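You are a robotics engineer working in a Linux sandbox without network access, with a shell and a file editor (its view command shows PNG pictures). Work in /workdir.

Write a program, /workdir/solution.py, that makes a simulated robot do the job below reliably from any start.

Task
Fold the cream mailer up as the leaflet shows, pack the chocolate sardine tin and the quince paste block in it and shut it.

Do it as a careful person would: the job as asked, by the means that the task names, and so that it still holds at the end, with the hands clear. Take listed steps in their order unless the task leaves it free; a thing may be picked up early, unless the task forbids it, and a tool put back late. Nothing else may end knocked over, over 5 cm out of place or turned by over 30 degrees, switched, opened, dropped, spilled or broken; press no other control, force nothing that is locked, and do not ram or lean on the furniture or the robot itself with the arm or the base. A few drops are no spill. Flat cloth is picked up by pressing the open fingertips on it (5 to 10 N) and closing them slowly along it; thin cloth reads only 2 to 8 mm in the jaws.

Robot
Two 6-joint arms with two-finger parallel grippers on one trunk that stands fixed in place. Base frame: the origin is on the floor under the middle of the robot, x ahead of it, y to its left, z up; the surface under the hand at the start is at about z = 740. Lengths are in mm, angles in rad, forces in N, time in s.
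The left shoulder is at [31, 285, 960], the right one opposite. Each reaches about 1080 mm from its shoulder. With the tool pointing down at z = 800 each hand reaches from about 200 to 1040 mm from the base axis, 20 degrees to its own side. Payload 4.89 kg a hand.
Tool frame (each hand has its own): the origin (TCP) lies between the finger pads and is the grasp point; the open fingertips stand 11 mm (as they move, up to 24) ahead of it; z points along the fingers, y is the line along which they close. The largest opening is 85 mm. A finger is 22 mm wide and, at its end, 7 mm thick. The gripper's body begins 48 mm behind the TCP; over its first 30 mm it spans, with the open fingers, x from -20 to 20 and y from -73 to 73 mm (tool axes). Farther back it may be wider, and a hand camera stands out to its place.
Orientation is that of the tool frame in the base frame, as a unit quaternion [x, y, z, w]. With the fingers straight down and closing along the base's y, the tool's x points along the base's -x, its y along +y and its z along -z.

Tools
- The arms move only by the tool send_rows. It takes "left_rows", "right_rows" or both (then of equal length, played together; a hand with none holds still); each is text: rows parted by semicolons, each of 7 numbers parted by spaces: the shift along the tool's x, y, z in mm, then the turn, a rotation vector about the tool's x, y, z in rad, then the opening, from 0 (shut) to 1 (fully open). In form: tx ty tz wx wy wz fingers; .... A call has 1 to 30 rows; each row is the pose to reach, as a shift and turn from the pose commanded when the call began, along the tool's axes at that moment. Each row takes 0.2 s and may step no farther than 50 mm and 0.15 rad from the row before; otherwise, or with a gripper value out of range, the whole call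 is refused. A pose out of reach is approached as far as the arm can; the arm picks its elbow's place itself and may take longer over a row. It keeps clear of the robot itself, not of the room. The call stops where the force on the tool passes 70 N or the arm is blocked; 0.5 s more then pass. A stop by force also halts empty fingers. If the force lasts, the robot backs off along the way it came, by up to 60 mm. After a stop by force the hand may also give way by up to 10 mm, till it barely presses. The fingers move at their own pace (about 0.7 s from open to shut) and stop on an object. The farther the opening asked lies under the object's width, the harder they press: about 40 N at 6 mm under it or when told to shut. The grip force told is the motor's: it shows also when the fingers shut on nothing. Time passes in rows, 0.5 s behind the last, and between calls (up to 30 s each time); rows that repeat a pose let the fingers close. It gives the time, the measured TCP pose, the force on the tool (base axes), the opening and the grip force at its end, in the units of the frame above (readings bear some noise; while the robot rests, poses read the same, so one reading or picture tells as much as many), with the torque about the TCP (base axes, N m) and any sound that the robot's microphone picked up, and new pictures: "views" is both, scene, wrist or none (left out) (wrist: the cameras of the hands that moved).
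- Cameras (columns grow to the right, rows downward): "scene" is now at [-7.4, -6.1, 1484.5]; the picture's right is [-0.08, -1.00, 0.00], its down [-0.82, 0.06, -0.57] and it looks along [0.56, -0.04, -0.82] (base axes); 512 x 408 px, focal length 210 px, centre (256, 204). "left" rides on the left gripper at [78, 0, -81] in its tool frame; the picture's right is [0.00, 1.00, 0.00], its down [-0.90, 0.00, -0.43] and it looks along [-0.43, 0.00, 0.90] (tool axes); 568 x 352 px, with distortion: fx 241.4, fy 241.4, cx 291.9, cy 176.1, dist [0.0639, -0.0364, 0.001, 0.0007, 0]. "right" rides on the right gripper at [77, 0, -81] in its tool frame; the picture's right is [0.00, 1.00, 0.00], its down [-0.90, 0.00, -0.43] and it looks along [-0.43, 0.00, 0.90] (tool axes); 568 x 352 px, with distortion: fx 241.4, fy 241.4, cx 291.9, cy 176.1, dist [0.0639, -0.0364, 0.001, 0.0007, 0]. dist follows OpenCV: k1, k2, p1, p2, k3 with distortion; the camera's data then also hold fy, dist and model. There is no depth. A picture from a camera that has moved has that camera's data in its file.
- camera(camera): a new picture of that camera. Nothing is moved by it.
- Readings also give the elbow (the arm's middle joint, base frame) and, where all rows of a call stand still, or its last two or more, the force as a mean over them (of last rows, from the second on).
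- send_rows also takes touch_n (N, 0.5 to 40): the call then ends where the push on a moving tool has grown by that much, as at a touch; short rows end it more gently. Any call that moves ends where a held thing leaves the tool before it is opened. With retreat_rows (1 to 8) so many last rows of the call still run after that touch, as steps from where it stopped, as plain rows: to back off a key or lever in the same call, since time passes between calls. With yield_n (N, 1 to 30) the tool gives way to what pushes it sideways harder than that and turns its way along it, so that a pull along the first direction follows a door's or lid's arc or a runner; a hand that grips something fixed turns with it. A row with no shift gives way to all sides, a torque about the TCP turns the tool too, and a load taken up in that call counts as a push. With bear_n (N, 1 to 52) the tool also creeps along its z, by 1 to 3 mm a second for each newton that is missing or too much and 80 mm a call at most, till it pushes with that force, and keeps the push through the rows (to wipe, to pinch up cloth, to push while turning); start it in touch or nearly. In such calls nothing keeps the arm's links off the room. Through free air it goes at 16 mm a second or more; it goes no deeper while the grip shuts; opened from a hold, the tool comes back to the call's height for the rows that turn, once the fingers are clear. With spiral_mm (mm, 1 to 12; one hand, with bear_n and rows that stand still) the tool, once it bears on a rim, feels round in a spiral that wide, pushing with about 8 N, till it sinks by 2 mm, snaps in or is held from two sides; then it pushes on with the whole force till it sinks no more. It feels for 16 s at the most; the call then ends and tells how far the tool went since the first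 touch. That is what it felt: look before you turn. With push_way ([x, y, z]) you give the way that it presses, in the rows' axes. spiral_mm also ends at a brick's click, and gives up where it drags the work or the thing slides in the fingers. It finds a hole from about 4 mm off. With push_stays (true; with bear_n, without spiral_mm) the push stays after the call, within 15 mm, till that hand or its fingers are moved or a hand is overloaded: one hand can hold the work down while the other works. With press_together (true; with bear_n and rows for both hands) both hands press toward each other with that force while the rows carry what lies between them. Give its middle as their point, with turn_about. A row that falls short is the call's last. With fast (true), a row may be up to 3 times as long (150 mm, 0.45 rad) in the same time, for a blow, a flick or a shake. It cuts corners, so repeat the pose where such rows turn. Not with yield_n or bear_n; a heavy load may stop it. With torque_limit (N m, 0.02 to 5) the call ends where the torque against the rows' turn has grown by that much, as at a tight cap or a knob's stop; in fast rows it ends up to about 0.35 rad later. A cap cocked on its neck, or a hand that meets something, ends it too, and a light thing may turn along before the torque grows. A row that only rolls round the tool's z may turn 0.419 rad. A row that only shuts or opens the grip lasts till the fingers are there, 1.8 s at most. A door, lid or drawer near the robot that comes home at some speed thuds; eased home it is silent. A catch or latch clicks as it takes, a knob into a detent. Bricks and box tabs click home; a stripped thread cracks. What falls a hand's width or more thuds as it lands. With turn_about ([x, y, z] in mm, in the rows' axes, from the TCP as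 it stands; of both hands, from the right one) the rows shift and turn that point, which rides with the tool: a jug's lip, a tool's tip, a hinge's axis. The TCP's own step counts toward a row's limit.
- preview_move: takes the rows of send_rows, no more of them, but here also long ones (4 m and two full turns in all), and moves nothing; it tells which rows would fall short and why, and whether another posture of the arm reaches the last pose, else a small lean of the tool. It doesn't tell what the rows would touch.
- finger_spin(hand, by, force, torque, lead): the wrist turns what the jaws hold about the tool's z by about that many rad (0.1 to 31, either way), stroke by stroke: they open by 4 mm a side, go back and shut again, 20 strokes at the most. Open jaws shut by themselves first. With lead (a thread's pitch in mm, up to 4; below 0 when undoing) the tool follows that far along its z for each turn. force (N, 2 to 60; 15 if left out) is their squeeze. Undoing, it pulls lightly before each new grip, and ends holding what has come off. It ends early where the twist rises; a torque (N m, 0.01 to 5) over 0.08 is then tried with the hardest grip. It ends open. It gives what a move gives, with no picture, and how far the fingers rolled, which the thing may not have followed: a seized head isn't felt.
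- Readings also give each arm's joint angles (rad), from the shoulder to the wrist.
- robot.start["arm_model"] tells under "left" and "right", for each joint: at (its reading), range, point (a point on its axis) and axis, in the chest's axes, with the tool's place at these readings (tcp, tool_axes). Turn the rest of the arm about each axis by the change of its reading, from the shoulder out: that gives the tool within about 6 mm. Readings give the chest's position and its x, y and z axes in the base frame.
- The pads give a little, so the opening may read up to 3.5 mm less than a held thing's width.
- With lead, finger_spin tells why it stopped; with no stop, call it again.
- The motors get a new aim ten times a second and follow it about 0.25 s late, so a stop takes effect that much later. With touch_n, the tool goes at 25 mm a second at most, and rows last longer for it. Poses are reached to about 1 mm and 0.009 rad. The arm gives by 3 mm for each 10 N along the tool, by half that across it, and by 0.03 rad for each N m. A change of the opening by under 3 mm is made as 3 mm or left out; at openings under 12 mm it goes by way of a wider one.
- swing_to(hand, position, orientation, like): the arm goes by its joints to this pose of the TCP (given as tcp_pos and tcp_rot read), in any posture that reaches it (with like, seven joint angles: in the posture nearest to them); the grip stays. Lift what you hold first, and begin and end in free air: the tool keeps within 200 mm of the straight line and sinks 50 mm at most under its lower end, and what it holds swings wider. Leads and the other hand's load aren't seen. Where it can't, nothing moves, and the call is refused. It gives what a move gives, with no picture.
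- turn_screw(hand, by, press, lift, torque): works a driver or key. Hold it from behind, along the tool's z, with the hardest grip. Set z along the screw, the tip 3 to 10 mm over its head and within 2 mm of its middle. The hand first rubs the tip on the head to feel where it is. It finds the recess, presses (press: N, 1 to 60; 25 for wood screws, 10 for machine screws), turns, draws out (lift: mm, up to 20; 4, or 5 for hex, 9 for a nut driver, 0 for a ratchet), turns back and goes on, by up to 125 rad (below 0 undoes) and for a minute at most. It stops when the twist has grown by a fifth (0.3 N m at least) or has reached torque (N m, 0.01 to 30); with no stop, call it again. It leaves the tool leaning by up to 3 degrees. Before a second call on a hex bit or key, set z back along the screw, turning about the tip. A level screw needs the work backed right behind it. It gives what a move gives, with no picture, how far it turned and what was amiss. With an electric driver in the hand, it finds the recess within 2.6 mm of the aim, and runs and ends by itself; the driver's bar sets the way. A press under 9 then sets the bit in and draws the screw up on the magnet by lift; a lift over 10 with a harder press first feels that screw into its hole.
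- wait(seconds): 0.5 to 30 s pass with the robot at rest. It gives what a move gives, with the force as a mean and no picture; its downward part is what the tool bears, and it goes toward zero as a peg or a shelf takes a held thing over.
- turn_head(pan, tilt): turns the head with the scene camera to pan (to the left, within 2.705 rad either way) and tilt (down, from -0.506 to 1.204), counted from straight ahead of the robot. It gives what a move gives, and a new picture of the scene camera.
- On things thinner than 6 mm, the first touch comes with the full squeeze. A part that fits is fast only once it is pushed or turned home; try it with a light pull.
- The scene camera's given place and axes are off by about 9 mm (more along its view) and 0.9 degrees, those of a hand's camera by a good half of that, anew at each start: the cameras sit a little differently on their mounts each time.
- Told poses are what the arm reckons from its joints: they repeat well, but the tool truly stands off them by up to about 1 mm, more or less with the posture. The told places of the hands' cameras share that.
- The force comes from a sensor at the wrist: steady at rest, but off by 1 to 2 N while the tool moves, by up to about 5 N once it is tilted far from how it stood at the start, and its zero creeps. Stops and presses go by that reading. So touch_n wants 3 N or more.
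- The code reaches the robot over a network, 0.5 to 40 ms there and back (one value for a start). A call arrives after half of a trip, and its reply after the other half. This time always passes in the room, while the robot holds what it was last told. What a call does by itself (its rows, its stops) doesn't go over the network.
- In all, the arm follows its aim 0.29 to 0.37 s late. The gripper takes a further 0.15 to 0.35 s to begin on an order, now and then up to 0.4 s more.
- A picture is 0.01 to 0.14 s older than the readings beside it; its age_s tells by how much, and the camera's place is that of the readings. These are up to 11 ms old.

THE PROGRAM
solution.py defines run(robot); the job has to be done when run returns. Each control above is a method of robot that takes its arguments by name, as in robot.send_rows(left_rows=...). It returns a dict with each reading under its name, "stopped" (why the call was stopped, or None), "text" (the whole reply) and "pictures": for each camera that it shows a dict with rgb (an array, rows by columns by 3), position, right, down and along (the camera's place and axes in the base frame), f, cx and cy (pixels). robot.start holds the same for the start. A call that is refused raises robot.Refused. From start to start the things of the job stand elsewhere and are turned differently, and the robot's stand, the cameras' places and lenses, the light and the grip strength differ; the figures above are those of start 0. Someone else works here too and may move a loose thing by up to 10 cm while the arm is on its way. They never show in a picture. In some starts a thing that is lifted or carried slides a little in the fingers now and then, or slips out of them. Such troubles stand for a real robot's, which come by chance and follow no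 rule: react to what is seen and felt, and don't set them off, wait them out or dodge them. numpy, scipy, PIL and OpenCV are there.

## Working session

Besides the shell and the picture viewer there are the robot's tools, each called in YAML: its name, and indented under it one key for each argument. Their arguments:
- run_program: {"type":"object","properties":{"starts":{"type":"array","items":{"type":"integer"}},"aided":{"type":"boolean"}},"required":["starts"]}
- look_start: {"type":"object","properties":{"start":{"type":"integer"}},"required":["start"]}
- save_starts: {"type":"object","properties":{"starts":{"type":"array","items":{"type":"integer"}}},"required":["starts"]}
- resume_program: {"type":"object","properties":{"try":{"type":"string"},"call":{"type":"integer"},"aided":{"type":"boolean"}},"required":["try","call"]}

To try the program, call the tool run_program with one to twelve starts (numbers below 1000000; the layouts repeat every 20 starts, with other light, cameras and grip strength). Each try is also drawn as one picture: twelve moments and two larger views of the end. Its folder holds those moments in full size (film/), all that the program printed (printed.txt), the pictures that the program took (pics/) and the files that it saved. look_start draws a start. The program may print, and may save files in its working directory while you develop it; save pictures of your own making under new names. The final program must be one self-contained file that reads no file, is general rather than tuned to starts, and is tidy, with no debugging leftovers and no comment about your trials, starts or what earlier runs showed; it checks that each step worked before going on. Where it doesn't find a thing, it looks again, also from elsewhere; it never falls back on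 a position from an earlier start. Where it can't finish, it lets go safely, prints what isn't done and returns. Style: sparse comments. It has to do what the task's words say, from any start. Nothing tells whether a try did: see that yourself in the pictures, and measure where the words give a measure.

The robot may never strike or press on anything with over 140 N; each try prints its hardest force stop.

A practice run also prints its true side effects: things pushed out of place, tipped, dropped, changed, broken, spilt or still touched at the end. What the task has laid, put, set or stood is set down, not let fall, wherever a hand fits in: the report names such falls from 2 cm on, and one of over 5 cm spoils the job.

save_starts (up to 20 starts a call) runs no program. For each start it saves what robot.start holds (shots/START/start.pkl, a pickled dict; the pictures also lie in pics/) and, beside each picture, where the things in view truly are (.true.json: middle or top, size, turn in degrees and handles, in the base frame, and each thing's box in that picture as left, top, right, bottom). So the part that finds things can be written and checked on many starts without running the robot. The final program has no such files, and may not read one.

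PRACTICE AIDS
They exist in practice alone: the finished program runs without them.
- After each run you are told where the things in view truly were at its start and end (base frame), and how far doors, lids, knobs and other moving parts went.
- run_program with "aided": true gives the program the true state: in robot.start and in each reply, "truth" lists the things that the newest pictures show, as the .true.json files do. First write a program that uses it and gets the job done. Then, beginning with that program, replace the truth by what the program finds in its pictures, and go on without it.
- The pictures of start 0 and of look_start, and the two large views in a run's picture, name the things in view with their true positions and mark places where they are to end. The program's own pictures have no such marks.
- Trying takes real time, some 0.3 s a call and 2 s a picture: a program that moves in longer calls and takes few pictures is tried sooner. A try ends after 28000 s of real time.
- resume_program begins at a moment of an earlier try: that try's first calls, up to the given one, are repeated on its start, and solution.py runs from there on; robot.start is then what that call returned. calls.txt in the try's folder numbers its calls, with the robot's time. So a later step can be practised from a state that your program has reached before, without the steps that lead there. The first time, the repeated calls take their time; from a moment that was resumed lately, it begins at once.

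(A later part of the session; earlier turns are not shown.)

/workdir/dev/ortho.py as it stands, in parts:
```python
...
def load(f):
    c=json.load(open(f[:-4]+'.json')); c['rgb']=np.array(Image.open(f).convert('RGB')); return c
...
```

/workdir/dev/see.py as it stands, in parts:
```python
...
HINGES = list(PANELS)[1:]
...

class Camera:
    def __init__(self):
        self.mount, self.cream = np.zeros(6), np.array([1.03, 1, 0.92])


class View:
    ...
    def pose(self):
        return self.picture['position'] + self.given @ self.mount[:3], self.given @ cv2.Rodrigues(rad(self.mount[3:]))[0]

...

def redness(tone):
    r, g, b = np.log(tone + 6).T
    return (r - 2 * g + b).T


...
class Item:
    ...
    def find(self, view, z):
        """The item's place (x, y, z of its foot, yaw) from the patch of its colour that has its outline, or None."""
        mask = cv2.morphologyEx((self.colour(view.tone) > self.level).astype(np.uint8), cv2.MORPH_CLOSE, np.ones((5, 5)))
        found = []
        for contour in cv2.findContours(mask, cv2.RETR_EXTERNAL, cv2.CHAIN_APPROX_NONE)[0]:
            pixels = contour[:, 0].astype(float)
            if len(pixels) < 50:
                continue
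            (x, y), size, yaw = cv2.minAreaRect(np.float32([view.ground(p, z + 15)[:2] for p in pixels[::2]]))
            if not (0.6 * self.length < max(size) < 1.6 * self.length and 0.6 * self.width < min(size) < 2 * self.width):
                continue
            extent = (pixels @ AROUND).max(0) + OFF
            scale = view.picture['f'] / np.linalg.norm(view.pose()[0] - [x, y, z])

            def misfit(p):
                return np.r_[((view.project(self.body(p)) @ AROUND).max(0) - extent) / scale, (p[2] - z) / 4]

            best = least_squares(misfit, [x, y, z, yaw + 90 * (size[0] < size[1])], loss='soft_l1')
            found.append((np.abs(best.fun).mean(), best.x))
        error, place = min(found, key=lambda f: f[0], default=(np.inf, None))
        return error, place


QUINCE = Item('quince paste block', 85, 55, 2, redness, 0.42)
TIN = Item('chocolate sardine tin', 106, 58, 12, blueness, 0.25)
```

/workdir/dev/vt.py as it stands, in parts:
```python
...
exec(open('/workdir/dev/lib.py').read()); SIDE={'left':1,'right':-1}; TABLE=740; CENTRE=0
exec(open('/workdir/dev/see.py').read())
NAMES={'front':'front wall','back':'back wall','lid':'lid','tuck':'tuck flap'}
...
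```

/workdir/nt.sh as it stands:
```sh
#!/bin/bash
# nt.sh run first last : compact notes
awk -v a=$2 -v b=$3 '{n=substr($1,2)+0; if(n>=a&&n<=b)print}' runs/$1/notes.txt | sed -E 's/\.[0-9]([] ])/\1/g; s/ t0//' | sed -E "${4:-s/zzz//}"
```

```bash
cd /workdir && python3 - <<'E'
s=open('dev/see.py').read()
s=s.replace("max(0) + OFF","max(0) + 0.7").replace("redness, 0.42)","redness, 0.33)").replace("blueness, 0.25)","blueness, 0.18)").replace("(p[2] - z) / 4]","(p[2] - z) * 0.6]")
open('dev/see.py','w').write(s)
E
grep -l "left the tool" runs/*/log.txt; grep -h -i "left the tool" runs/*/log.txt | sort | uniq -c | cut -c1-250; grep -h -i -E "heard|sound" runs/04*/log.txt | sort | uniq -c | cut -c1-200; cat dev/dry.py; python3 - <<'E'
import pickle
d=pickle.load(open('/workdir/runs/045_start11/look_12_rightside.pkl','rb'))
print([k for k in d['r']]); print(d['r']['text'][:900])
E
```

```text
runs/032_start12/log.txt
runs/037_start4/log.txt
runs/044_start12/log.txt
      1 stopped in row 10 (left hand): the held thing left the tool; the commanded pose is now the measured one
      1 stopped in row 3 (left hand): the held thing left the tool; the commanded pose is now the measured one
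      1 stopped in row 3 (right hand): the held thing left the tool; the commanded pose is now the measured one
      6 heard: click, click
"dry.py 'code' : run stage code on a mock robot (no physics) and replay its rows on the canonical layouts"
import sys, os, pickle, io, contextlib; sys.path.insert(0,'/workdir/dev')
import numpy as np
from scipy.spatial.transform import Rotation as Rot
import replay, g6
ns={}; exec(open('/workdir/solution.py').read(),ns)
class Mock:
    def __init__(s):
        s.start=dict(pickle.load(open('/workdir/shots/0/start.pkl','rb'))); s.r=s.start; s.r['truth']=[]
    def send_rows(s,**k):
        s.r=dict(s.r,stopped=None,text='',time=s.r['time']+.5)
        for h in('left','right'):
            if h+'_rows' in k:
                rows=k[h+'_rows'].split(';'); v=np.array(rows[-1].split(),float); R=Rot.from_quat(s.r[h+'_tcp_rot'])
                s.r[h+'_tcp_pos']=np.array(s.r[h+'_tcp_pos'])+R.apply(v[:3]); s.r[h+'_tcp_rot']=(R*Rot.from_rotvec(v[3:6])).as_quat(); s.r[h+'_opening']=85*v[6]
        s.r['time']+=.2*len(rows)
        return s.r
    def wait(s,seconds): s.r=dict(s.r,time=s.r['time']+seconds); return s.r
import tempfile; os.chdir(tempfile.mkdtemp())
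Rig=ns['Rig']; marks=[]
def frame(b): b.o=np.array([400,150,740.]); b.M=np.eye(3)
Rig.frame=frame; Rig.show=lambda b,tag='',*a: marks.append('%d:%s'%(b.n,tag)); Rig.angle=lambda b,n:{'front wall':80,'back wall':90,'lid':-12}.get(n,0)
ns['catch_edge']=lambda b,h,edge,out,R,push=6:(np.array([*edge,0.])+out*6.5,np.zeros(3))
ns['save']=lambda *a: None
b=Rig(Mock()); b.frame()
b.move(left=b.at([0,230,170],ns['hand'](5,10)),right=b.at([0,-230,170],ns['hand'](5,-10))); n0=b.n
with contextlib.redirect_stdout(io.StringIO()): exec(sys.argv[1],dict(ns,b=b))
print('%.0f s'%b.r['time'],' '.join(marks))
keep=[]
for r in np.loadtxt('trace.txt'):
    if r[0]>n0 and (not keep or np.abs((r-keep[-1])[1:]*np.tile([1,1,1,200,200,200,0],2)).max()>22): keep.append(r)
replay.replay(keep,g6.CANON)
['stopped', 'text', 'time', 'left_tcp_pos', 'left_tcp_rot', 'left_contact_force', 'left_mean force', 'left_wrist_torque', 'left_opening', 'left_grip_force', 'left_joint angles', 'left_elbow', 'right_tcp_pos', 'right_tcp_rot', 'right_contact_force', 'right_mean force', 'right_wrist_torque', 'right_opening', 'right_grip_force', 'right_joint angles', 'right_elbow', "right joints allow a turn about the tool's z of", 'chest position', 'chest axes', 'head pan, tilt', 'truth', 'pictures']
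time: 302.1
left_tcp_pos: [419.5, 370.0, 804.8]
left_tcp_rot: [-0.006, 1.0, 0.0, -0.003]
left_contact_force: [-0.1, -1.0, 8.7]
left_mean force: [-0.42, -0.72, 8.84]
left_wrist_torque: [0.08, 0.28, 0.03]
left_opening: 9.7
left_grip_force: 33.5
left_joint angles: [-0.239, 0.087, 0.0, 2.513, 2.595, 1.573, -0.227]
left_elbow: [98.2, 422.0, 1383.1]
right_tcp_pos: [443.9, 167.7, 1062.8]
right_tcp_rot: [0.702, -0.694, -0.11, -0.111]
right_contact_force: [0.2, 0.5, 0.1]
right_mean force: [0.05, 0.46, 0.02]
right_wrist_torque: [-0.08, 0.02, -0.02]
right_opening: 0.0
right_grip_force: 26.3
right_joint angles: [0.717, 0.353, 0.0, 1.442, 2.005, 1.335, -0.84]
right_elbow: [166.1, -318.0, 1358.8]
right joints allow a turn about the tool's z of: [3.84, -2.094]
chest position: [-0.3, -0.1, 959.9]
chest axes: [[1.0, 0.0, 0.0001], [0.0, 1.0, 0.0001], [-0.0001, -0.0001, 1.0]]
head pan, tilt: [0.154, 0.909]
```

```bash
cd /workdir && cat dev/geo.py | head -150; ./nt.sh 045_start11 0 400 | cut -c1-170 | grep -E "LOOK|rolled|down|lid|pinch" | head -50
```

```text
import numpy as np, pickle, json, cv2
from scipy.spatial.transform import Rotation as Rot
rad=np.radians
def unit(v):
    v=np.asarray(v,float); return v/np.linalg.norm(v)
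def axes(z,x):
    z=unit(z); x=unit(np.asarray(x,float)-z*np.dot(x,z)); return np.c_[x,np.cross(z,x),z]
def turn(axis,deg): return Rot.from_rotvec(unit(axis)*rad(deg)).as_matrix()
def tip_ahead(g): return 11+0.92*(np.sqrt(57.15**2-(42.5*g-4.9)**2)-43)
def hand(lx,ly,cam):
    "tool whose wrist leans lx deg toward +x and ly deg toward +y; camera toward azimuth cam"
    a=np.hypot(lx,ly)
    R=axes([0,0,-1],[np.cos(rad(cam)),np.sin(rad(cam)),0])
    return R if a==0 else turn([-ly,lx,0],a)@R
def rect(x0,x1,y0,y1): return [(x0,y0),(x1,y0),(x1,y1),(x0,y1)]
PAN={'base':(None,None,None,rect(-59,59,-93,93)),'front':('base',(-59,0),(-1,0),rect(-128,-59,-90,90)),'back':('base',(59,0),(1,0),rect(59,128,-90,90)),
 'lid':('back',(128,0),(1,0),rect(128,242.5,-82.5,82.5)),'tuck':('lid',(242.5,0),(1,0),[(242.5,-77),(285,-77),(299,-71),(305,-57),(305,57),(299,71),(285,77),(242.5,77)])}
for s,n in((1,'L'),(-1,'R')):
    f=lambda P,k=1:[(k*x,s*y) for x,y in P]
    ear=[(62,90),(126,90),(124,119),(109,144.5),(62,144.5)]
    PAN['fe'+n]=('front',(0,90*s),(0,s),f(ear,-1)); PAN['be'+n]=('back',(0,90*s),(0,s),f(ear))
    PAN['wing'+n]=('lid',(0,82.5*s),(0,s),f([(130,82.5),(233,82.5),(213,141),(178,141),(155,128),(140,112),(132,96)]))
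    PAN['out'+n]=('base',(0,93*s),(0,s),f(rect(-60.5,60.5,93,162))); PAN['top'+n]=('out'+n,(0,162*s),(0,s),f(rect(-56.5,56.5,162,169)))
    PAN['in'+n]=('top'+n,(0,169*s),(0,s),f([(-56.5,169),(56.5,169),(53.3,235),(-53.3,235)]))
def frames(A):
    F={}
    for n,(par,h,d,_) in PAN.items():
        if par is None: F[n]=(np.eye(3),np.zeros(3)); continue
        R=turn([d[1],-d[0],0],A.get(n,0)); h=np.array([*h,1.5]); P,t=F[par]
        F[n]=(P@R,t+P@(h-R@h))
    return F
GR={}
for n,(_,_,_,poly) in PAN.items():
    poly=np.array(poly,np.float32); pts=[]
    for a,b in zip(poly,np.roll(poly,1,0)):
        k=int(np.linalg.norm(a-b)/3)+2; pts+=list(a+(b-a)*np.linspace(0,1,k)[:,None])
    lo,hi=poly.min(0),poly.max(0)
    pts+=[(x,y) for x in np.arange(lo[0],hi[0],7) for y in np.arange(lo[1],hi[1],7) if cv2.pointPolygonTest(poly,(float(x),float(y)),False)>0]
    GR[n]=np.c_[np.array(pts),np.full(len(pts),1.5)]
def cloud(A):
    return {n:GR[n]@R.T+t for n,(R,t) in frames(A).items()}
def sbox(q,lo,hi):
    lo,hi=np.array(lo,float),np.array(hi,float); d=np.abs(q-(lo+hi)/2)-(hi-lo)/2
    return np.linalg.norm(np.maximum(d,0),axis=1)+np.minimum(d.max(1),0)
def slink(q,a,b,r,hx):
    a,b=np.array(a,float),np.array(b,float); p=q[:,1:]-a; t=np.clip(p@(b-a)/((b-a)@(b-a)),0,1)
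    d=np.c_[np.linalg.norm(p-t[:,None]*(b-a),axis=1)-r,np.abs(q[:,0])-hx]
    return np.linalg.norm(np.maximum(d,0),axis=1)+np.minimum(d.max(1),0)
def gsd(P,tip,R,g,pads=True):
    "signed distance of points to the hand, by part"
    q=(P-tip)@R; q[:,2]*=-1; q[:,1]=np.abs(q[:,1]); w=42.5*g; e=23.8-tip_ahead(g); yk=57+11*g; hk=88+4*g
    d={'link':np.minimum.reduce([sbox(q,(-13,w,42),(13,w+28,54)),slink(q,(w+25,48),(yk,hk),7,13),slink(q,(yk,hk),(30,107-e),7,13),slink(q,(w+7,44),(13,100-e),6,20)]),
       'body':np.minimum(sbox(q,(-25,-38,88-e),(25,38,130-e)),np.maximum(np.hypot(q[:,0],q[:,1])-38,np.maximum(122-e-q[:,2],q[:,2]-320))),
       'box':sbox(q,(-57,-18,110-e),(-30,18,147-e)),
       'cam':np.minimum(sbox(q,(65,-21,113-e),(100,21,143-e)),sbox(q,(35,-8,133-e),(70,8,160-e)))}
    if pads: d['pad']=np.minimum(sbox(q,(-11,w,0),(11,w+6.5,38)),sbox(q,(-8,w,7),(8,w+13,42)))
    return d
def clear(A,tip,R,g=0,touch=(),skip=()):
    best=(1e9,'')
    for n,P in cloud(A).items():
        if n in skip: continue
        for k,d in gsd(P,np.array(tip,float),R,g,n not in touch).items():
            best=min(best,(d.min()-1.5,n+'/'+k))
    return best
def hand_points(tip,R,g):
    w=42.5*g; e=23.8-tip_ahead(g); yk=57+11*g; hk=88+4*g; Q=[]
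    for s in(1,-1):
        for x in(-1,1):
            for (a,b,hx) in (((w+6,0),(w+13,38),11),((w+30,46),(yk+6,hk),13),((yk+6,hk),(37,125),13),((w+7,44),(13,100),20)):
                Q+=[(x*hx,s*(a[0]+(b[0]-a[0])*t),a[1]+(b[1]-a[1])*t) for t in np.linspace(0,1,6)]
        Q+=[(x,s*21,h-e) for x in(65,82,100) for h in(113,128,143)]+[(-57,s*18,h-e) for h in(110,128,147)]
    Q+=[(38*np.cos(a),38*np.sin(a),h) for a in np.arange(0,6.28,.52) for h in range(122,321,22)]
    Q=np.array(Q); Q[:,2]*=-1
    return Q@R.T+tip
def hands_clear(a,b):
    return min(min(d.min() for d in gsd(hand_points(*a),np.array(b[0],float),b[1],b[2]).values()),min(d.min() for d in gsd(hand_points(*b),np.array(a[0],float),a[1],a[2]).values()))
AM=pickle.load(open('/workdir/shots/0/start.pkl','rb'))['arm_model']
J=[0,1,3,4,5,6]
class Arm:
    def __init__(s,h):
        m=AM[h]; s.h=h; s.at=np.array(m['at'])[J]; s.rng=np.array(m['range'])[J]; s.pt=np.array(m['point'])[J]+[0,0,960]; s.ax=np.array(m['axis'])[J]; s.ax/=np.linalg.norm(s.ax,axis=1)[:,None]
        s.tcp=np.array(m['tcp'])+[0,0,960]; s.R0=np.array(m['tool_axes']).T
        s.K=[np.array([[0,-a[2],a[1]],[a[2],0,-a[0]],[-a[1],a[0],0]]) for a in s.ax]
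    def fk(s,q):
        R=np.eye(3); t=np.zeros(3); P=[];A=[]
        for p,a,K,d in zip(s.pt,s.ax,s.K,q-s.at):
            P.append(R@p+t); A.append(R@a); Q=np.eye(3)+np.sin(d)*K+(1-np.cos(d))*K@K; t=t+R@(p-Q@p); R=R@Q
        return R@s.tcp+t,R@s.R0,np.array(P),np.array(A)
    def ik(s,p,R,q):
        q=q.copy()
        for _ in range(40):
            t,Q,P,A=s.fk(q); e=np.r_[p-t,300*Rot.from_matrix(R@Q.T).as_rotvec()]
            if np.abs(e).max()<.05: break
            Jm=np.vstack([np.cross(A,t-P).T,300*A.T]); d=np.linalg.solve(Jm.T@Jm+25*np.eye(6),Jm.T@e); q+=d*min(1,.3/np.abs(d).max()); q[2]=max(q[2],.1)
        return q,np.abs(e).max()
    def caps(s,q):
        t,R,P,A=s.fk(q); z=R[:,2]; w=t-242*z; sh=P[1]; side=unit((sh-P[0])*[1,1,0]); el=P[2]
        u=unit(w-P[4])
        return {'base':(P[0]-[0,0,160],P[0]+[0,0,20],62),'sho':(P[0],sh+side*20,62),'upper':(sh,el+side*131,55),'elbow':(el,el+side*150,60),'fore':(el,P[3],42),
                'w1':(P[3]-side*15,P[4],41),'w2':(P[4]-u*15,w,41),'w3':(w-z*15,t-100*z,40),'cam':(t-105*z+R[:,0]*40,t-105*z+R[:,0]*82,24),'grip':(t-68*z+R[:,1]*45,t-68*z-R[:,1]*45,22)}
def segd(a,b,c,d):
    t=np.linspace(0,1,14)[:,None]; P=a+(b-a)*t; k=np.clip((P-c)@(d-c)/((d-c)@(d-c)),0,1)[:,None]
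    return np.linalg.norm(P-c-k*(d-c),axis=1).min()
ARMS={h:Arm(h) for h in('left','right')}
def arm_report(h,q):
    a=ARMS[h]; C=a.caps(q); out={}
    out['joint']=min((min(q[i]-a.rng[i,0],a.rng[i,1]-q[i])*200,'q%d'%i) for i in range(6))
    out['sing']=min((abs(np.sin(q[4]))*200-30,'wrist'),((q[2]-.25)*200,'stretch'))
    out['self']=min((segd(*C[m][:2],*C[n][:2])-C[m][2]-C[n][2],m+'-'+n) for m,ns in(('base',('w1','w2','w3','cam','grip')),('sho',('w1','w2','w3','cam','grip')),('upper',('w1','w2','w3','cam','grip')),('fore',('w3','cam','grip'))) for n in ns)
    t=np.linspace(0,1,8)[:,None]
    out['plat']=min((sbox(C[n][0]+(C[n][1]-C[n][0])*t,(-130,-550,740),(150,550,797.5)).min()-C[n][2],n) for n in('fore','w1','w2','w3','cam','grip'))
    out['table']=min((min(C[n][0][2],C[n][1][2])-C[n][2]-770,n) for n in('fore','w1','w2'))
    return out,C
def pair(CL,CR):
    return min((segd(*a[:2],*b[:2])-a[2]-b[2],m+'-'+n) for m,a in CL.items() if m not in('base','sho') for n,b in CR.items() if n not in('base','sho'))
LAY=[]
for i in range(20):
    for t in json.load(open(f'/workdir/shots/{i}/pics/000_scene.true.json'))['things']:
        if t['name']=='cream mailer': LAY.append((t['centre'][0],t['centre'][1],t['yaw']+90))
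GRID=[(x,y,0) for x in(330,370,410,460) for y in(80,150,220,290)]
def foot(lay): return lay[0]+308 if lay in LAY else max(675,lay[0]+355)
def reach(h,lay,tip,R,g=0,q=None):
    M=turn([0,0,1],lay[2]); Rw=M@R; p=np.array([lay[0],lay[1],740])+M@np.array(tip,float)-Rw[:,2]*tip_ahead(g); a=ARMS[h]
    if q is not None: return a.ik(p,Rw,q)
    q=a.at.copy(); t,Q,_,_=a.fk(q); w=Rot.from_matrix(Q.T@Rw).as_rotvec()
    for k in(.33,.66,1): q,e=a.ik(t+(p-t)*k,Q@Rot.from_rotvec(w*k).as_matrix(),q)
    return q,e
def survey(name,lays=None,**poses):
    worst={}
    for i,lay in enumerate(lays or LAY):
        C={}
        for h,p in poses.items():
            q,e=reach(h,lay,*p); r,C[h]=arm_report(h,q)
            t=np.linspace(0,1,8)[:,None]
            def leaf(P):
                d=P[:,[0,2]]-[foot(lay),740]; u=np.array([.589,.808]); k=np.clip(d@u,0,328)
                return (np.linalg.norm(d-k[:,None]*u,axis=1)*np.where((d@[-.808,.589]<0)&(d[:,1]<265),-1,1)).min()
            r['leaf']=min((leaf(C[h][n][0]+(C[h][n][1]-C[h][n][0])*t)-C[h][n][2],n) for n in('fore','w1','w2','w3','cam','grip'))
            if e>1: r={'ik':(-e,'')}
            for k,v in r.items(): worst.setdefault(h[0].upper()+k,[]).append((*v,i))
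        if len(C)==2: worst.setdefault('pair',[]).append((*pair(C['left'],C['right']),i))
    print(name,' '.join('%s=%.0f(%s@%d,n%d)'%(k,*min(v),sum(x[0]<20 for x in v)) for k,v in worst.items() if min(v)[0]<45))
if __name__=='__main__':
    print(len(LAY))
    q=np.array([0.213,0.003,2.786,2.901,1.602,0.265]); print(ARMS['left'].fk(q)[0]); r,CL=arm_report('left',q); print(r)
    r,CR=arm_report('right',np.array([0.651,1.025,1.04,1.693,1.012,0.572])); print(r,pair(CL,CR))
#12 30s LOOK square  M[0 4 0] 
#29 63s LOOK front  M[1 0 0] fw=81 lfe=-1 rfe=-1
#46 96s down L[88 44 101] F[0 2 1] M[0 0 -0] bw=64 fw=81 lfe=-1 lwing=1 l=33 rfe=-1
#47 98s down L[80 30 56] F[6 0 13] R[-14 20 7] F[-2 -8 36] M[0 0 -0] bw=75 fw=81 lfe=-1 lwing=1 l=18 rfe=-1
#54 118s LOOK back  M[-0 0 0] bw=86 fw=81 lbe=-40 lfe=-1 lwing=1 l=-37 rbe=-40 rfe=-1
#69 163s LOOK rightears  M[0 0 -0] bw=82 fw=70 lbe=-40 lfe=-1 lwing=1 l=-37 rbe=91 rfe=90
#74 172s pinch L[30 219 190] F[-0 -0 -0] R[-60 -24 35] F[-1 -1 12] M[-1 0 -0] bw=81 fw=88 lfe=-1 lwing=1 l=-37 rbe=91 rfe=90
#85 206s LOOK leftears  M[-1 -0 0] bw=73 fw=88 lbe=89 lfe=90 l=-37 rbe=91 rfe=90
#87 211s rolled R[-59 24 113] F[-0 -0 0] M[-0 23 0] t40 bw=74 fw=90 lbe=88 lfe=89 low=30 lwt=6 l=-37 rbe=91 rfe=90
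#89 217s rolled R[-59 -62 80] F[-0 -0 2] M[-0 -22 0] t40 bw=74 fw=90 lbe=88 lfe=89 low=11 l=-37 rbe=90 rfe=90 riw=4 row=31 rwt=5
#91 221s down R[-57 -24 33] F[-1 -3 10] M[-0 0 0] bw=74 fw=91 lbe=88 lfe=89 low=11 l=-37 rbe=90 rfe=90 riw=1 row=12 rwt=1
#94 228s lid 108 L[52 125 136] F[-1 0 -3] M[-0 0 0] t2 bw=92 fw=92 lbe=88 lfe=89 lwing=10 lwt=1 l=-1 rbe=90 rfe=90 row=11 rwt=1
#98 239s LOOK raised  M[-0 0 0] bw=90 fw=91 lbe=88 lfe=89 low=11 l=-14 rbe=90 rfe=90 riw=1 row=11 rwt=1
#101 250s down L[0 65 30] F[-0 -0 2] M[-0 -0 -0] bw=89 fw=91 lbe=90 lfe=90 liw=27 lwing=1 low=90 lwt=99 l=-14 rbe=90 rfe=90 row=11
#109 265s LOOK leftside  M[-0 -0 0] bw=89 fw=91 lbe=90 lfe=90 liw=90 low=90 lwt=90 l=-14 rbe=90 rfe=90 row=11 rwt=1
#119 286s down R[-0 -64 31] F[0 0 2] M[0 0 0] bw=89 fw=90 lbe=90 lfe=90 liw=90 low=90 lwt=90 rbe=90 rfe=90 riw=26 row=90 rwt=100
#127 302s LOOK rightside  M[0 -0 0] bw=89 fw=90 lbe=90 lfe=90 liw=90 lwing=1 low=90 lwt=90 l=-14 rfe=90 riw=93 rwt=86
#131 309s LOOK box  M[-0 0 0] lfe=90 liw=90 lwing=1 low=90 lwt=89 l=-14 rfe=90 riw=93 row=90 rwt=86
#139 328s down R[4 0 9] F[0 0 0] M[-0 -0 0] bw=89 fw=90 lfe=90 liw=90 low=90 lwt=89 l=-14 rbe=90 rfe=90 riw=93 row=90 rwt=86
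#149 347s down R[-6 0 33] F[-0 0 1] M[-0 -0 0] bw=89 fw=90 liw=90 lwing=1 low=90 lwt=89 l=-14 rbe=90 rfe=90 riw=93 row=90 rwt=86
#152 352s LOOK packed  M[0 0 0] lfe=90 liw=90 lwing=1 low=90 lwt=89 l=-14 rfe=90 riw=93 row=90 rwt=86
#165 378s LOOK rightwing  M[-1 0 -0] lfe=90 liw=90 lwing=1 low=90 lwt=89 l=-17 rfe=90 riw=93 rwing=93 row=90 rwt=86 tf=1
#175 403s LOOK wings  M[-2 -1 0] bw=91 fw=90 liw=90 lwing=94 lwt=89 l=-18 rfe=90 riw=93 rwing=93 row=90 rwt=86 tf=1
#185 425s LOOK tuck  M[0 0 -0] bw=90 fw=90 lbe=90 lfe=90 liw=90 lwing=94 low=90 lwt=89 l=-14 rwing=93 rwt=86 tf=60
#190 441s LOOK lowered  M[0 0 0] bw=91 fw=90 liw=90 lwing=94 low=90 lwt=89 l=33 rfe=90 riw=93 rwing=93 rwt=86 tf=60
#204 470s LOOK shut  M[0 -0 0] bw=91 fw=90 liw=90 lwing=94 low=90 lwt=89 l=91 riw=93 rwing=93 row=90 rwt=86 tf=88
```

```bash
cd /workdir && mkdir -p src && cat > src/1_rig.py <<'E'
"""Folds the mailer from its flat blank, packs the quince block and the tin, and shuts the lid.

Card frame: origin on the table under the middle of the box's floor, x toward the lid, y to the left.
Lengths are in mm and angles in degrees; a crease's angle is 0 where the card lies flat.
"""
import cv2
import numpy as np
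from scipy.optimize import least_squares
from scipy.spatial.transform import Rotation as Rot

TABLE = 740
SIDE = {'left': 1, 'right': -1}
HANDS = tuple(SIDE)
X, Y, Z = np.eye(3)
rad = np.radians


class Failed(Exception):
    pass


def unit(v):
    return np.asarray(v, float) / np.linalg.norm(v)


def ramp(v, a, b):
    return float(np.clip((v - a) / (b - a), 0, 1))


def turn(axis, angle):
    return cv2.Rodrigues(unit(axis) * rad(angle))[0]


# ---------------------------------------------------------------- moving

def hand(lean_x, lean_y, camera=180):
    """Fingers down, the wrist leaning toward +x and +y, the hand's camera at that bearing."""
    down = turn(Z, camera) @ np.diag([1., -1, -1])
    lean = np.hypot(lean_x, lean_y)
    return turn([-lean_y, lean_x, 0], lean) @ down if lean else down


def tip_ahead(g):
    return 11 + 0.92 * (np.sqrt(57.15 ** 2 - (42.5 * g - 4.9) ** 2) - 43)


def rotation(a, b):
    return Rot.from_matrix(a[1].T @ b[1]).as_rotvec()


def rows_needed(a, b, step):
    height = a[0][2] + a[1][2, 2] * tip_ahead(a[2]) - TABLE
    sinking = (a[0][2] - b[0][2]) / max(11, height - 95)
    return int(max(np.linalg.norm(b[0] - a[0]) / step, np.linalg.norm(rotation(a, b)) / 0.14, sinking) - 1e-6) + 1


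def between(a, b, k):
    return a[0] + (b[0] - a[0]) * k, a[1] @ Rot.from_rotvec(rotation(a, b) * k).as_matrix(), a[2] + (b[2] - a[2]) * k


def gripping(pose, g):
    return pose[0], pose[1], g


class Rig:
    """The robot and what it knows. A pose is (TCP, tool axes, opening) in the base frame."""

    def __init__(self, robot):
        self.robot, self.r = robot, robot.start
        self.cameras = {name: Camera() for name in ('scene', *HANDS)}
        self.state = {**dict.fromkeys(HINGES, 0), 'x': 500, 'y': 100, 'yaw': 0}
        self.edge = self.clutter = None
        self.clicks, self.latched, self.packed = 0, set(), {}
        self.aim = {h: self.measured(h, min(self.r[h + '_opening'] / 85, 1)) for h in HANDS}

    def measured(self, h, g):
        return np.array(self.r[h + '_tcp_pos']), Rot.from_quat(self.r[h + '_tcp_rot']).as_matrix(), g

    def frame(self):
        return np.array([self.state['x'], self.state['y'], TABLE]), turn(Z, self.state['yaw'])

    def at(self, tip, R, g=0):
        """The pose that puts the fingertips at this point of the card frame."""
        origin, M = self.frame()
        return origin + M @ (tip - R[:, 2] * tip_ahead(g)), M @ R, g

    def on_card(self, point):
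        origin, M = self.frame()
        return (point - origin) @ M

    def tip(self, h):
        p, R, g = self.measured(h, self.aim[h][2])
        return self.on_card(p + R[:, 2] * tip_ahead(g))

    def force(self, h):
        return np.array(self.r.get(h + '_mean force', self.r[h + '_contact_force'])) @ self.frame()[1]

    def view(self, name):
        return View(self.r['pictures'][name], self.r, self.cameras[name])

    def call(self, control, **arguments):
        try:
            self.r = {**getattr(self.robot, control)(**arguments)}
        except self.robot.Refused as refusal:
            raise Failed(refusal)
        self.clicks += 'click' in self.r['text']

    def wait(self, seconds):
        self.call('wait', seconds=seconds)

    def move(self, step=45, rest=0, views='none', touch=None, **paths):
        """Takes each hand through its poses, slowly where it sinks near the work. Tells whether a touch ended it."""
        paths = {h: [p] if isinstance(p, tuple) else p for h, p in paths.items()}
        rows, last = [], self.aim
        for i in range(max(map(len, paths.values()))):
            goal, n = {h: p[min(i, len(p) - 1)] for h, p in paths.items()}, 2
            while n > 1:
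                n = max(rows_needed(last[h], goal[h], step) for h in paths)
                last = {h: between(last[h], goal[h], 1 / n) for h in paths}
                rows.append(last)
        rows += [last] * rest
        while rows:
            n = next((i for i, row in enumerate(rows[:30]) if any(np.linalg.norm(rotation(self.aim[h], row[h])) > 2.6 for h in paths)), 30)
            part, rows = rows[:n], rows[n:]
            arguments = {'touch_n': touch} if touch else {}
            for h in paths:
                start = self.aim[h]
                numbers = [np.r_[(row[h][0] - start[0]) @ start[1], rotation(start, row[h]), row[h][2]] for row in part]
                arguments[h + '_rows'] = ';'.join(' '.join('%.4f' % v for v in row) for row in numbers)
            self.call('send_rows', views='none' if rows else views, **arguments)
            self.aim.update(part[-1])
            stopped, short = self.r['stopped'], 'out of reach' in self.r['text']
            if stopped or short:
                self.aim.update({h: self.measured(h, self.aim[h][2]) for h in (HANDS if stopped else paths)})
                if short or not touch or 'left the tool' in stopped:
                    raise Failed(stopped or 'a pose is out of reach')
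                return True
        return False

E
python3 - <<'E'
s=open('/workdir/dev/see.py').read()
print(s[s.index('class Camera'):s.index('def redness')])
E
grep -h "stopped" runs/04[2-5]*/log.txt | sort | uniq -c | cut -c1-200; tail -12 runs/045_start11/calls.txt | cut -c1-150; grep -B3 -A25 "call 48$" runs/045_start11/log.txt | head -5;  python3 - <<'E'
import re
t=open('/workdir/runs/045_start11/log.txt').read().split('--- call ')
print(t[28][:700])
E
```

```text
class Camera:
    def __init__(self):
        self.mount, self.cream = np.zeros(6), np.array([1.03, 1, 0.92])


class View:
    def __init__(self, picture, reading, camera):
        self.picture, self.mount = picture, camera.mount
        self.given = np.c_[picture['right'], picture['down'], picture['along']]
        self.rgb = cv2.GaussianBlur(picture['rgb'].astype(np.float32), (0, 0), 0.7) + 1
        free = np.ones(self.rgb.shape[:2], np.uint8)
        for h in HANDS:
            spheres = gripper_spheres(reading[h + '_opening'])
            centres = reading[h + '_tcp_pos'] + Rot.from_quat(reading[h + '_tcp_rot']).apply(spheres[:, :3])
            depth = (centres - picture['position']) @ self.given[:, 2]
            for uv, d, r in zip(self.project(centres), depth, spheres[:, 3]):
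                if d > r + 10 and abs(uv).max() < 2000:
                    cv2.circle(free, tuple(np.round(uv).astype(int).tolist()), int(picture['f'] * r / d) + 2, 0, -1)
        self.free = cv2.erode(free, np.ones((5, 5)), borderValue=0).astype(np.float32)
        self.tone = self.rgb / camera.cream
        smooth = cv2.GaussianBlur(self.tone, (0, 0), 1)
        red, yellow = np.log(smooth[..., :2] / smooth[..., 1:]).transpose(2, 0, 1)
        light = smooth[..., 1]
        self.card = np.exp(-((red - 0.5 * yellow) / (0.028 + 0.08 * abs(yellow))) ** 4) * np.clip((yellow + 0.035 - np.maximum(150 - light, 0) / 900) / 0.02, 0, 1) * np.clip(light / 20 - 1.5, 0, 1)

    def pose(self):
        return self.picture['position'] + self.given @ self.mount[:3], self.given @ cv2.Rodrigues(rad(self.mount[3:]))[0]

    def project(self, points):
        c, (eye, axes) = self.picture, self.pose()
        q = (points - eye) @ axes
        z = np.maximum(q[..., 2], 1)
        x, y = q[..., 0] / z, q[..., 1] / z
        k = c.get('dist', [0] * 5)
        r = np.minimum(x * x + y * y, 2.2)
        s = 1 + r * (k[0] + r * (k[1] + r * k[4]))
        return np.stack([c['cx'] - 0.5 + c['f'] * (x * s + 2 * k[2] * x * y + k[3] * (r + 2 * x * x)),
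                         c['cy'] - 0.5 + c.get('fy', c['f']) * (y * s + k[2] * (r + 2 * y * y) + 2 * k[3] * x * y)], -1)

    def ground(self, uv, z):
        c, (eye, axes) = self.picture, self.pose()
        ray = axes @ [(uv[0] - c['cx']) / c['f'], (uv[1] - c['cy']) / c['f'], 1]
        return eye + ray * (z - eye[2]) / min(ray[2], -0.05)

    def shadow(self, state):
        mask = np.zeros(self.free.shape, np.uint8)
        for name, (R, t) in placed(state).items():
            cv2.fillPoly(mask, [np.clip(self.project(PANELS[name].corners @ R.T + t) * 8, -3e4, 3e4).astype(np.int32)], 1, shift=3)
        return (mask > 0) & (self.free > 0)


def sample(image, uv):
    uv = np.asarray(uv, np.float32)
    flat = uv.reshape(-1, uv.shape[-2], 2)
    return cv2.remap(image, flat, None, cv2.INTER_LINEAR).reshape(uv.shape[:-1] + image.shape[2:])


def hidden(eye, points, frames, own, margin):
    out = np.zeros(len(points), bool)
    far = np.linalg.norm(points - eye, axis=1)
    for i, (name, (R, t)) in enumerate(frames.items()):
        e, d = (eye - t) @ R, (points - eye) @ R
        k = (1.5 - e[2]) / np.where(d[:, 2] == 0, 1e-9, d[:, 2])
        inside = ((e + k[:, None] * d) @ PANELS[name].out.T < PANELS[name].limit + 1).all(1)
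        out |= inside & (k > 0) & ((k - 1) * far < margin) & (own != i)
    return out


class Outline:
    """The edges of the card that a view should show, as points that ride on their panels."""

    def __init__(self, view, state):
        self.view = view
        frames, eye = placed(state), view.pose()[0]
        parts = []
        for i, (name, (R, t)) in enumerate(frames.items()):
            p = PANELS[name]
            sight = (eye - t) @ R - p.points
            lift = np.where((sight * p.normals).sum(1) > 0, 0, 1.5 * np.sign(sight[:, 2]))
            keep = ~p.crease | (abs(state.get(name, 0)) > 35)
            for child in HINGES:
                if PANELS[child].parent == name:
                    keep &= np.linalg.norm(np.cross(p.points - PANELS[child].hinge, PANELS[child].axis), axis=1) > 0.1
            local = (p.points + lift[:, None] * Z)[keep]
            parts.append((np.full(len(local), i), local, local @ R.T + t, p.normals[keep] @ R.T, np.cross(Z, p.normals[keep]) @ R.T, p.crease[keep]))
        own, local, points, out, along, crease = map(np.concatenate, zip(*parts))
        uv = view.project(points)
        seen = sample(view.free, uv) > 0.9
        seen &= ~hidden(eye, points, frames, own, -4) & (crease | ~hidden(eye, points + 4 * out, frames, own, 2.5))
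        tangent = view.project(points + along) - uv
        size = np.linalg.norm(tangent, axis=1)
        normal = tangent[:, ::-1] * [1, -1] / size[:, None]
        normal *= np.sign(((view.project(points + out) - uv) * normal).sum(1))[:, None]
        self.own, self.local, self.points, self.out, self.uv, self.normal, self.crease = (v[seen] for v in (own, local, points, out, uv, normal, crease))
        apart = self.uv[:, None] - self.uv
        across = (apart * self.normal).sum(2)
        beside = np.sqrt(np.maximum((apart ** 2).sum(2) - across ** 2, 0))
        crowd = (np.maximum(1 - beside / (7 * size[seen]), 0) * np.clip(2.5 - abs(across) / 2, 0, 1) * (self.normal @ self.normal.T) ** 2).sum(1)
        self.weight = np.minimum(size[seen] / 0.6, 1.5) * np.where(self.crease, 0.5, 1) / crowd

    def shifts(self, state):
        R, t = map(np.array, zip(*placed(state).values()))
        points = np.einsum('nij,nj->ni', R[self.own], self.local) + t[self.own]
        return ((self.view.project(points) - self.uv) * self.normal).sum(1)

    def response(self, reach):
        steps = np.arange(-reach - 3, reach + 2)
        line = self.uv[:, None] + self.normal[:, None] * steps[:, None]
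        aside = (self.normal[:, ::-1] * [2, -2])[:, None]
        colour = sum(sample(self.view.rgb, line + k * aside) for k in (-1, 0, 1)) / 3
        change = (colour[:, 4:] - colour[:, 2:-2]) / (colour[:, 4:] + colour[:, 2:-2] + 40)
        grey = change.mean(2, keepdims=True)
        strength = np.sqrt(grey[..., 0] ** 2 + 3 * ((change - grey) ** 2).sum(2))
        return strength * np.clip((colour[:, :-4, 0] - 50) / 40, 0, 1)

    def peaks(self, reach):
        r = self.response(reach + 1)
        a, b, c = r[:, :-2], r[:, 1:-1], r[:, 2:]
        top = (b > a) & (b >= c)
        return np.arange(-reach, reach + 1) - 0.3 + top * 0.5 * (c - a) / np.maximum(2 * b - a - c, 1e-6), top * b ** 2 / (b ** 2 + EDGE ** 2)


EDGE = 0.03


def fit(views, state, free, reaches=(8, 4, 3)):
    """Moves the free values, given as (holder, key, spread), till the outlines lie on the pictures' edges."""
    values = lambda: np.array([holder[key] for holder, key, _ in free], float)
    prior, stiff = values(), 1 / np.array([spread for _, _, spread in free]) ** 2
    for reach in reaches:
        outlines = [Outline(v, state) for v in views]
        place, strength = map(np.vstack, zip(*(o.peaks(reach) for o in outlines)))
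        weight = np.concatenate([o.weight for o in outlines])
        slope = []
        for holder, key, _ in free:
            holder[key] += 0.05
            slope.append(np.concatenate([o.shifts(state) for o in outlines]) / 0.05)
            holder[key] -= 0.05
        slope, step = np.array(slope), np.zeros(len(free))
        for width in np.geomspace(reach * 0.7, max(reach * 0.25, 0.7), 8):
            near = strength * np.exp(-0.5 * ((place - (step @ slope)[:, None]) / width) ** 2)
            near *= (weight / (near.sum(1) + 0.25))[:, None]
            step = np.linalg.solve((slope * near.sum(1)) @ slope.T + np.diag(stiff), slope @ (near * place).sum(1) + stiff * (prior - values()))
        for (holder, key, _), d in zip(free, step):
            holder[key] += d
    return near.sum() / weight.sum()


def score(views, state):
    total = 0
    for view in views:
        o = Outline(view, state)
        r = (o.response(2) * [0.4, 0.85, 1, 0.85, 0.4]).max(1)
        total += o.weight @ (r ** 2 / (r ** 2 + (1.5 * EDGE) ** 2) - 0.35) + (view.card[view.shadow(state)] - 0.45).sum() / 25
    return total


def search(views, state, reach, swing, step=12):
    """The likeliest few places for the card near the given one, by its brightness against the table."""
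    shifts = np.mgrid[-reach:reach + 1:step, -reach:reach + 1:step, 0:1].reshape(3, -1).T
    yaws = state['yaw'] + np.arange(-swing, swing + 1, 4)
    total = np.zeros((len(yaws), len(shifts)))
    for view in views:
        light = cv2.GaussianBlur(np.log(view.rgb[..., 0] + 25), (0, 0), 1.5)
        for i, yaw in enumerate(yaws):
            o = Outline(view, {**state, 'yaw': yaw})
            inner, outer = (view.project(shifts[:, None] + (o.points + d * o.out)[::3]) for d in (-9, 9))
            total[i] += (np.clip(sample(light, inner) - sample(light, outer), -0.5, 0.5) * sample(view.free, inner) * sample(view.free, outer)).sum(1)
    found = []
    for _ in range(4):
        i, j = np.unravel_index(total.argmax(), total.shape)
        found.append({**state, 'x': state['x'] + shifts[j, 0], 'y': state['y'] + shifts[j, 1], 'yaw': yaws[i]})
        total[np.ix_(abs(yaws - yaws[i]) < 9, np.linalg.norm(shifts - shifts[j], axis=1) < 20)] = -np.inf
    return found


def adjust(views, state, reaches, spread=3):
    return fit(views, state, [(state, k, 8) for k in PLACE] + [(state, k, spread) for k in HINGES], reaches)


def settle(views, state, loose):
    state = dict(state)
    adjust(views, state, (10, 6), 1)
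    for span, step in ((40, 4), (12, 3)):
        for name in loose:
            angles = state[name] + np.arange(-span, span + 1, step)
            state[name] = max(angles, key=lambda a: score(views, {**state, name: a}) - 0.1 * abs(a - state[name]))
        match = adjust(views, state, (6, 4, 3))
    return score(views, state), match, state


PLACE = ('x', 'y', 'yaw')


def calibrate(reading_list, cameras, state):
    """The flat card is the target that tells how the hand cameras sit and how they show its colour."""
    free = [(state, k, 20) for k in PLACE] + [(cameras[h].mount, i, spread) for h in HANDS for i, spread in enumerate((5, 5, 10, 0.6, 0.6, 0.6))]
    for reaches in ((14, 8, 4), (3, 3, 3)):
        views = [View(r['pictures'][h], r, cameras[h]) for r in reading_list for h in HANDS]
        match = fit(views, state, free, reaches)
    for i, h in enumerate(HANDS):
        colour = np.vstack([v.rgb[v.shadow(state)] for v in views[i::2]])
        cameras[h].cream = np.median(colour / colour[:, 1:2], 0)
    return match



      1 stopped in row 10 (left hand): the held thing left the tool; the commanded pose is now the measured one
      1 stopped in row 2 (left hand): the force on the tool passed its limit at 114 N (the readings are from after the stop); the commanded pose is now the measured one
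      6 stopped in row 5 (right hand): the force on the tool changed by as much as was asked; the commanded pose now lies on the row's line, as far along as the tool got
193 446.5 s send_rows
194 447.8 s send_rows
195 449.6 s send_rows
196 451.9 s send_rows
197 453.3 s send_rows
198 455.2 s send_rows
199 456.6 s send_rows
200 462.1 s wait
201 464.0 s send_rows
202 465.8 s send_rows
203 467.3 s send_rows
204 470.4 s send_rows
chest position: [-0.5, -0.6, 960.0]
chest axes: [[1.0, 0.0, 0.0007], [0.0, 1.0, 0.0007], [-0.0007, -0.0007, 1.0]]
head pan, tilt: [0.154, 0.909]
--- call 48
time: 99.4
28
time: 59.0
left_tcp_pos: [504.8, 321.2, 875.8]
left_tcp_rot: [0.0, 0.969, -0.19, -0.155]
left_contact_force: [-0.8, 0.5, -1.2]
left_wrist_torque: [-0.14, -0.01, 0.01]
left_opening: 0.0
left_grip_force: 27.3
left_joint angles: [-0.243, 0.241, 0.0, 2.004, 1.836, 1.281, -0.302]
left_elbow: [160.0, 438.2, 1373.1]
right_tcp_pos: [327.4, 245.8, 871.8]
right_tcp_rot: [0.0, 0.986, 0.106, 0.131]
right_contact_force: [0.1, 0.1, 0.3]
right_wrist_torque: [-0.03, 0.01, -0.03]
right_opening: 0.0
right_grip_force: 25.0
right_joint angles: [1.042, 0.583, 0.0, 1.665, 2.567, 1.689, 1.023]
right_elbow: [171.9, -214.0, 1315.2]
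left joints allow a turn about the tool's z of: [2.618, -3.316]
right joints allow
```

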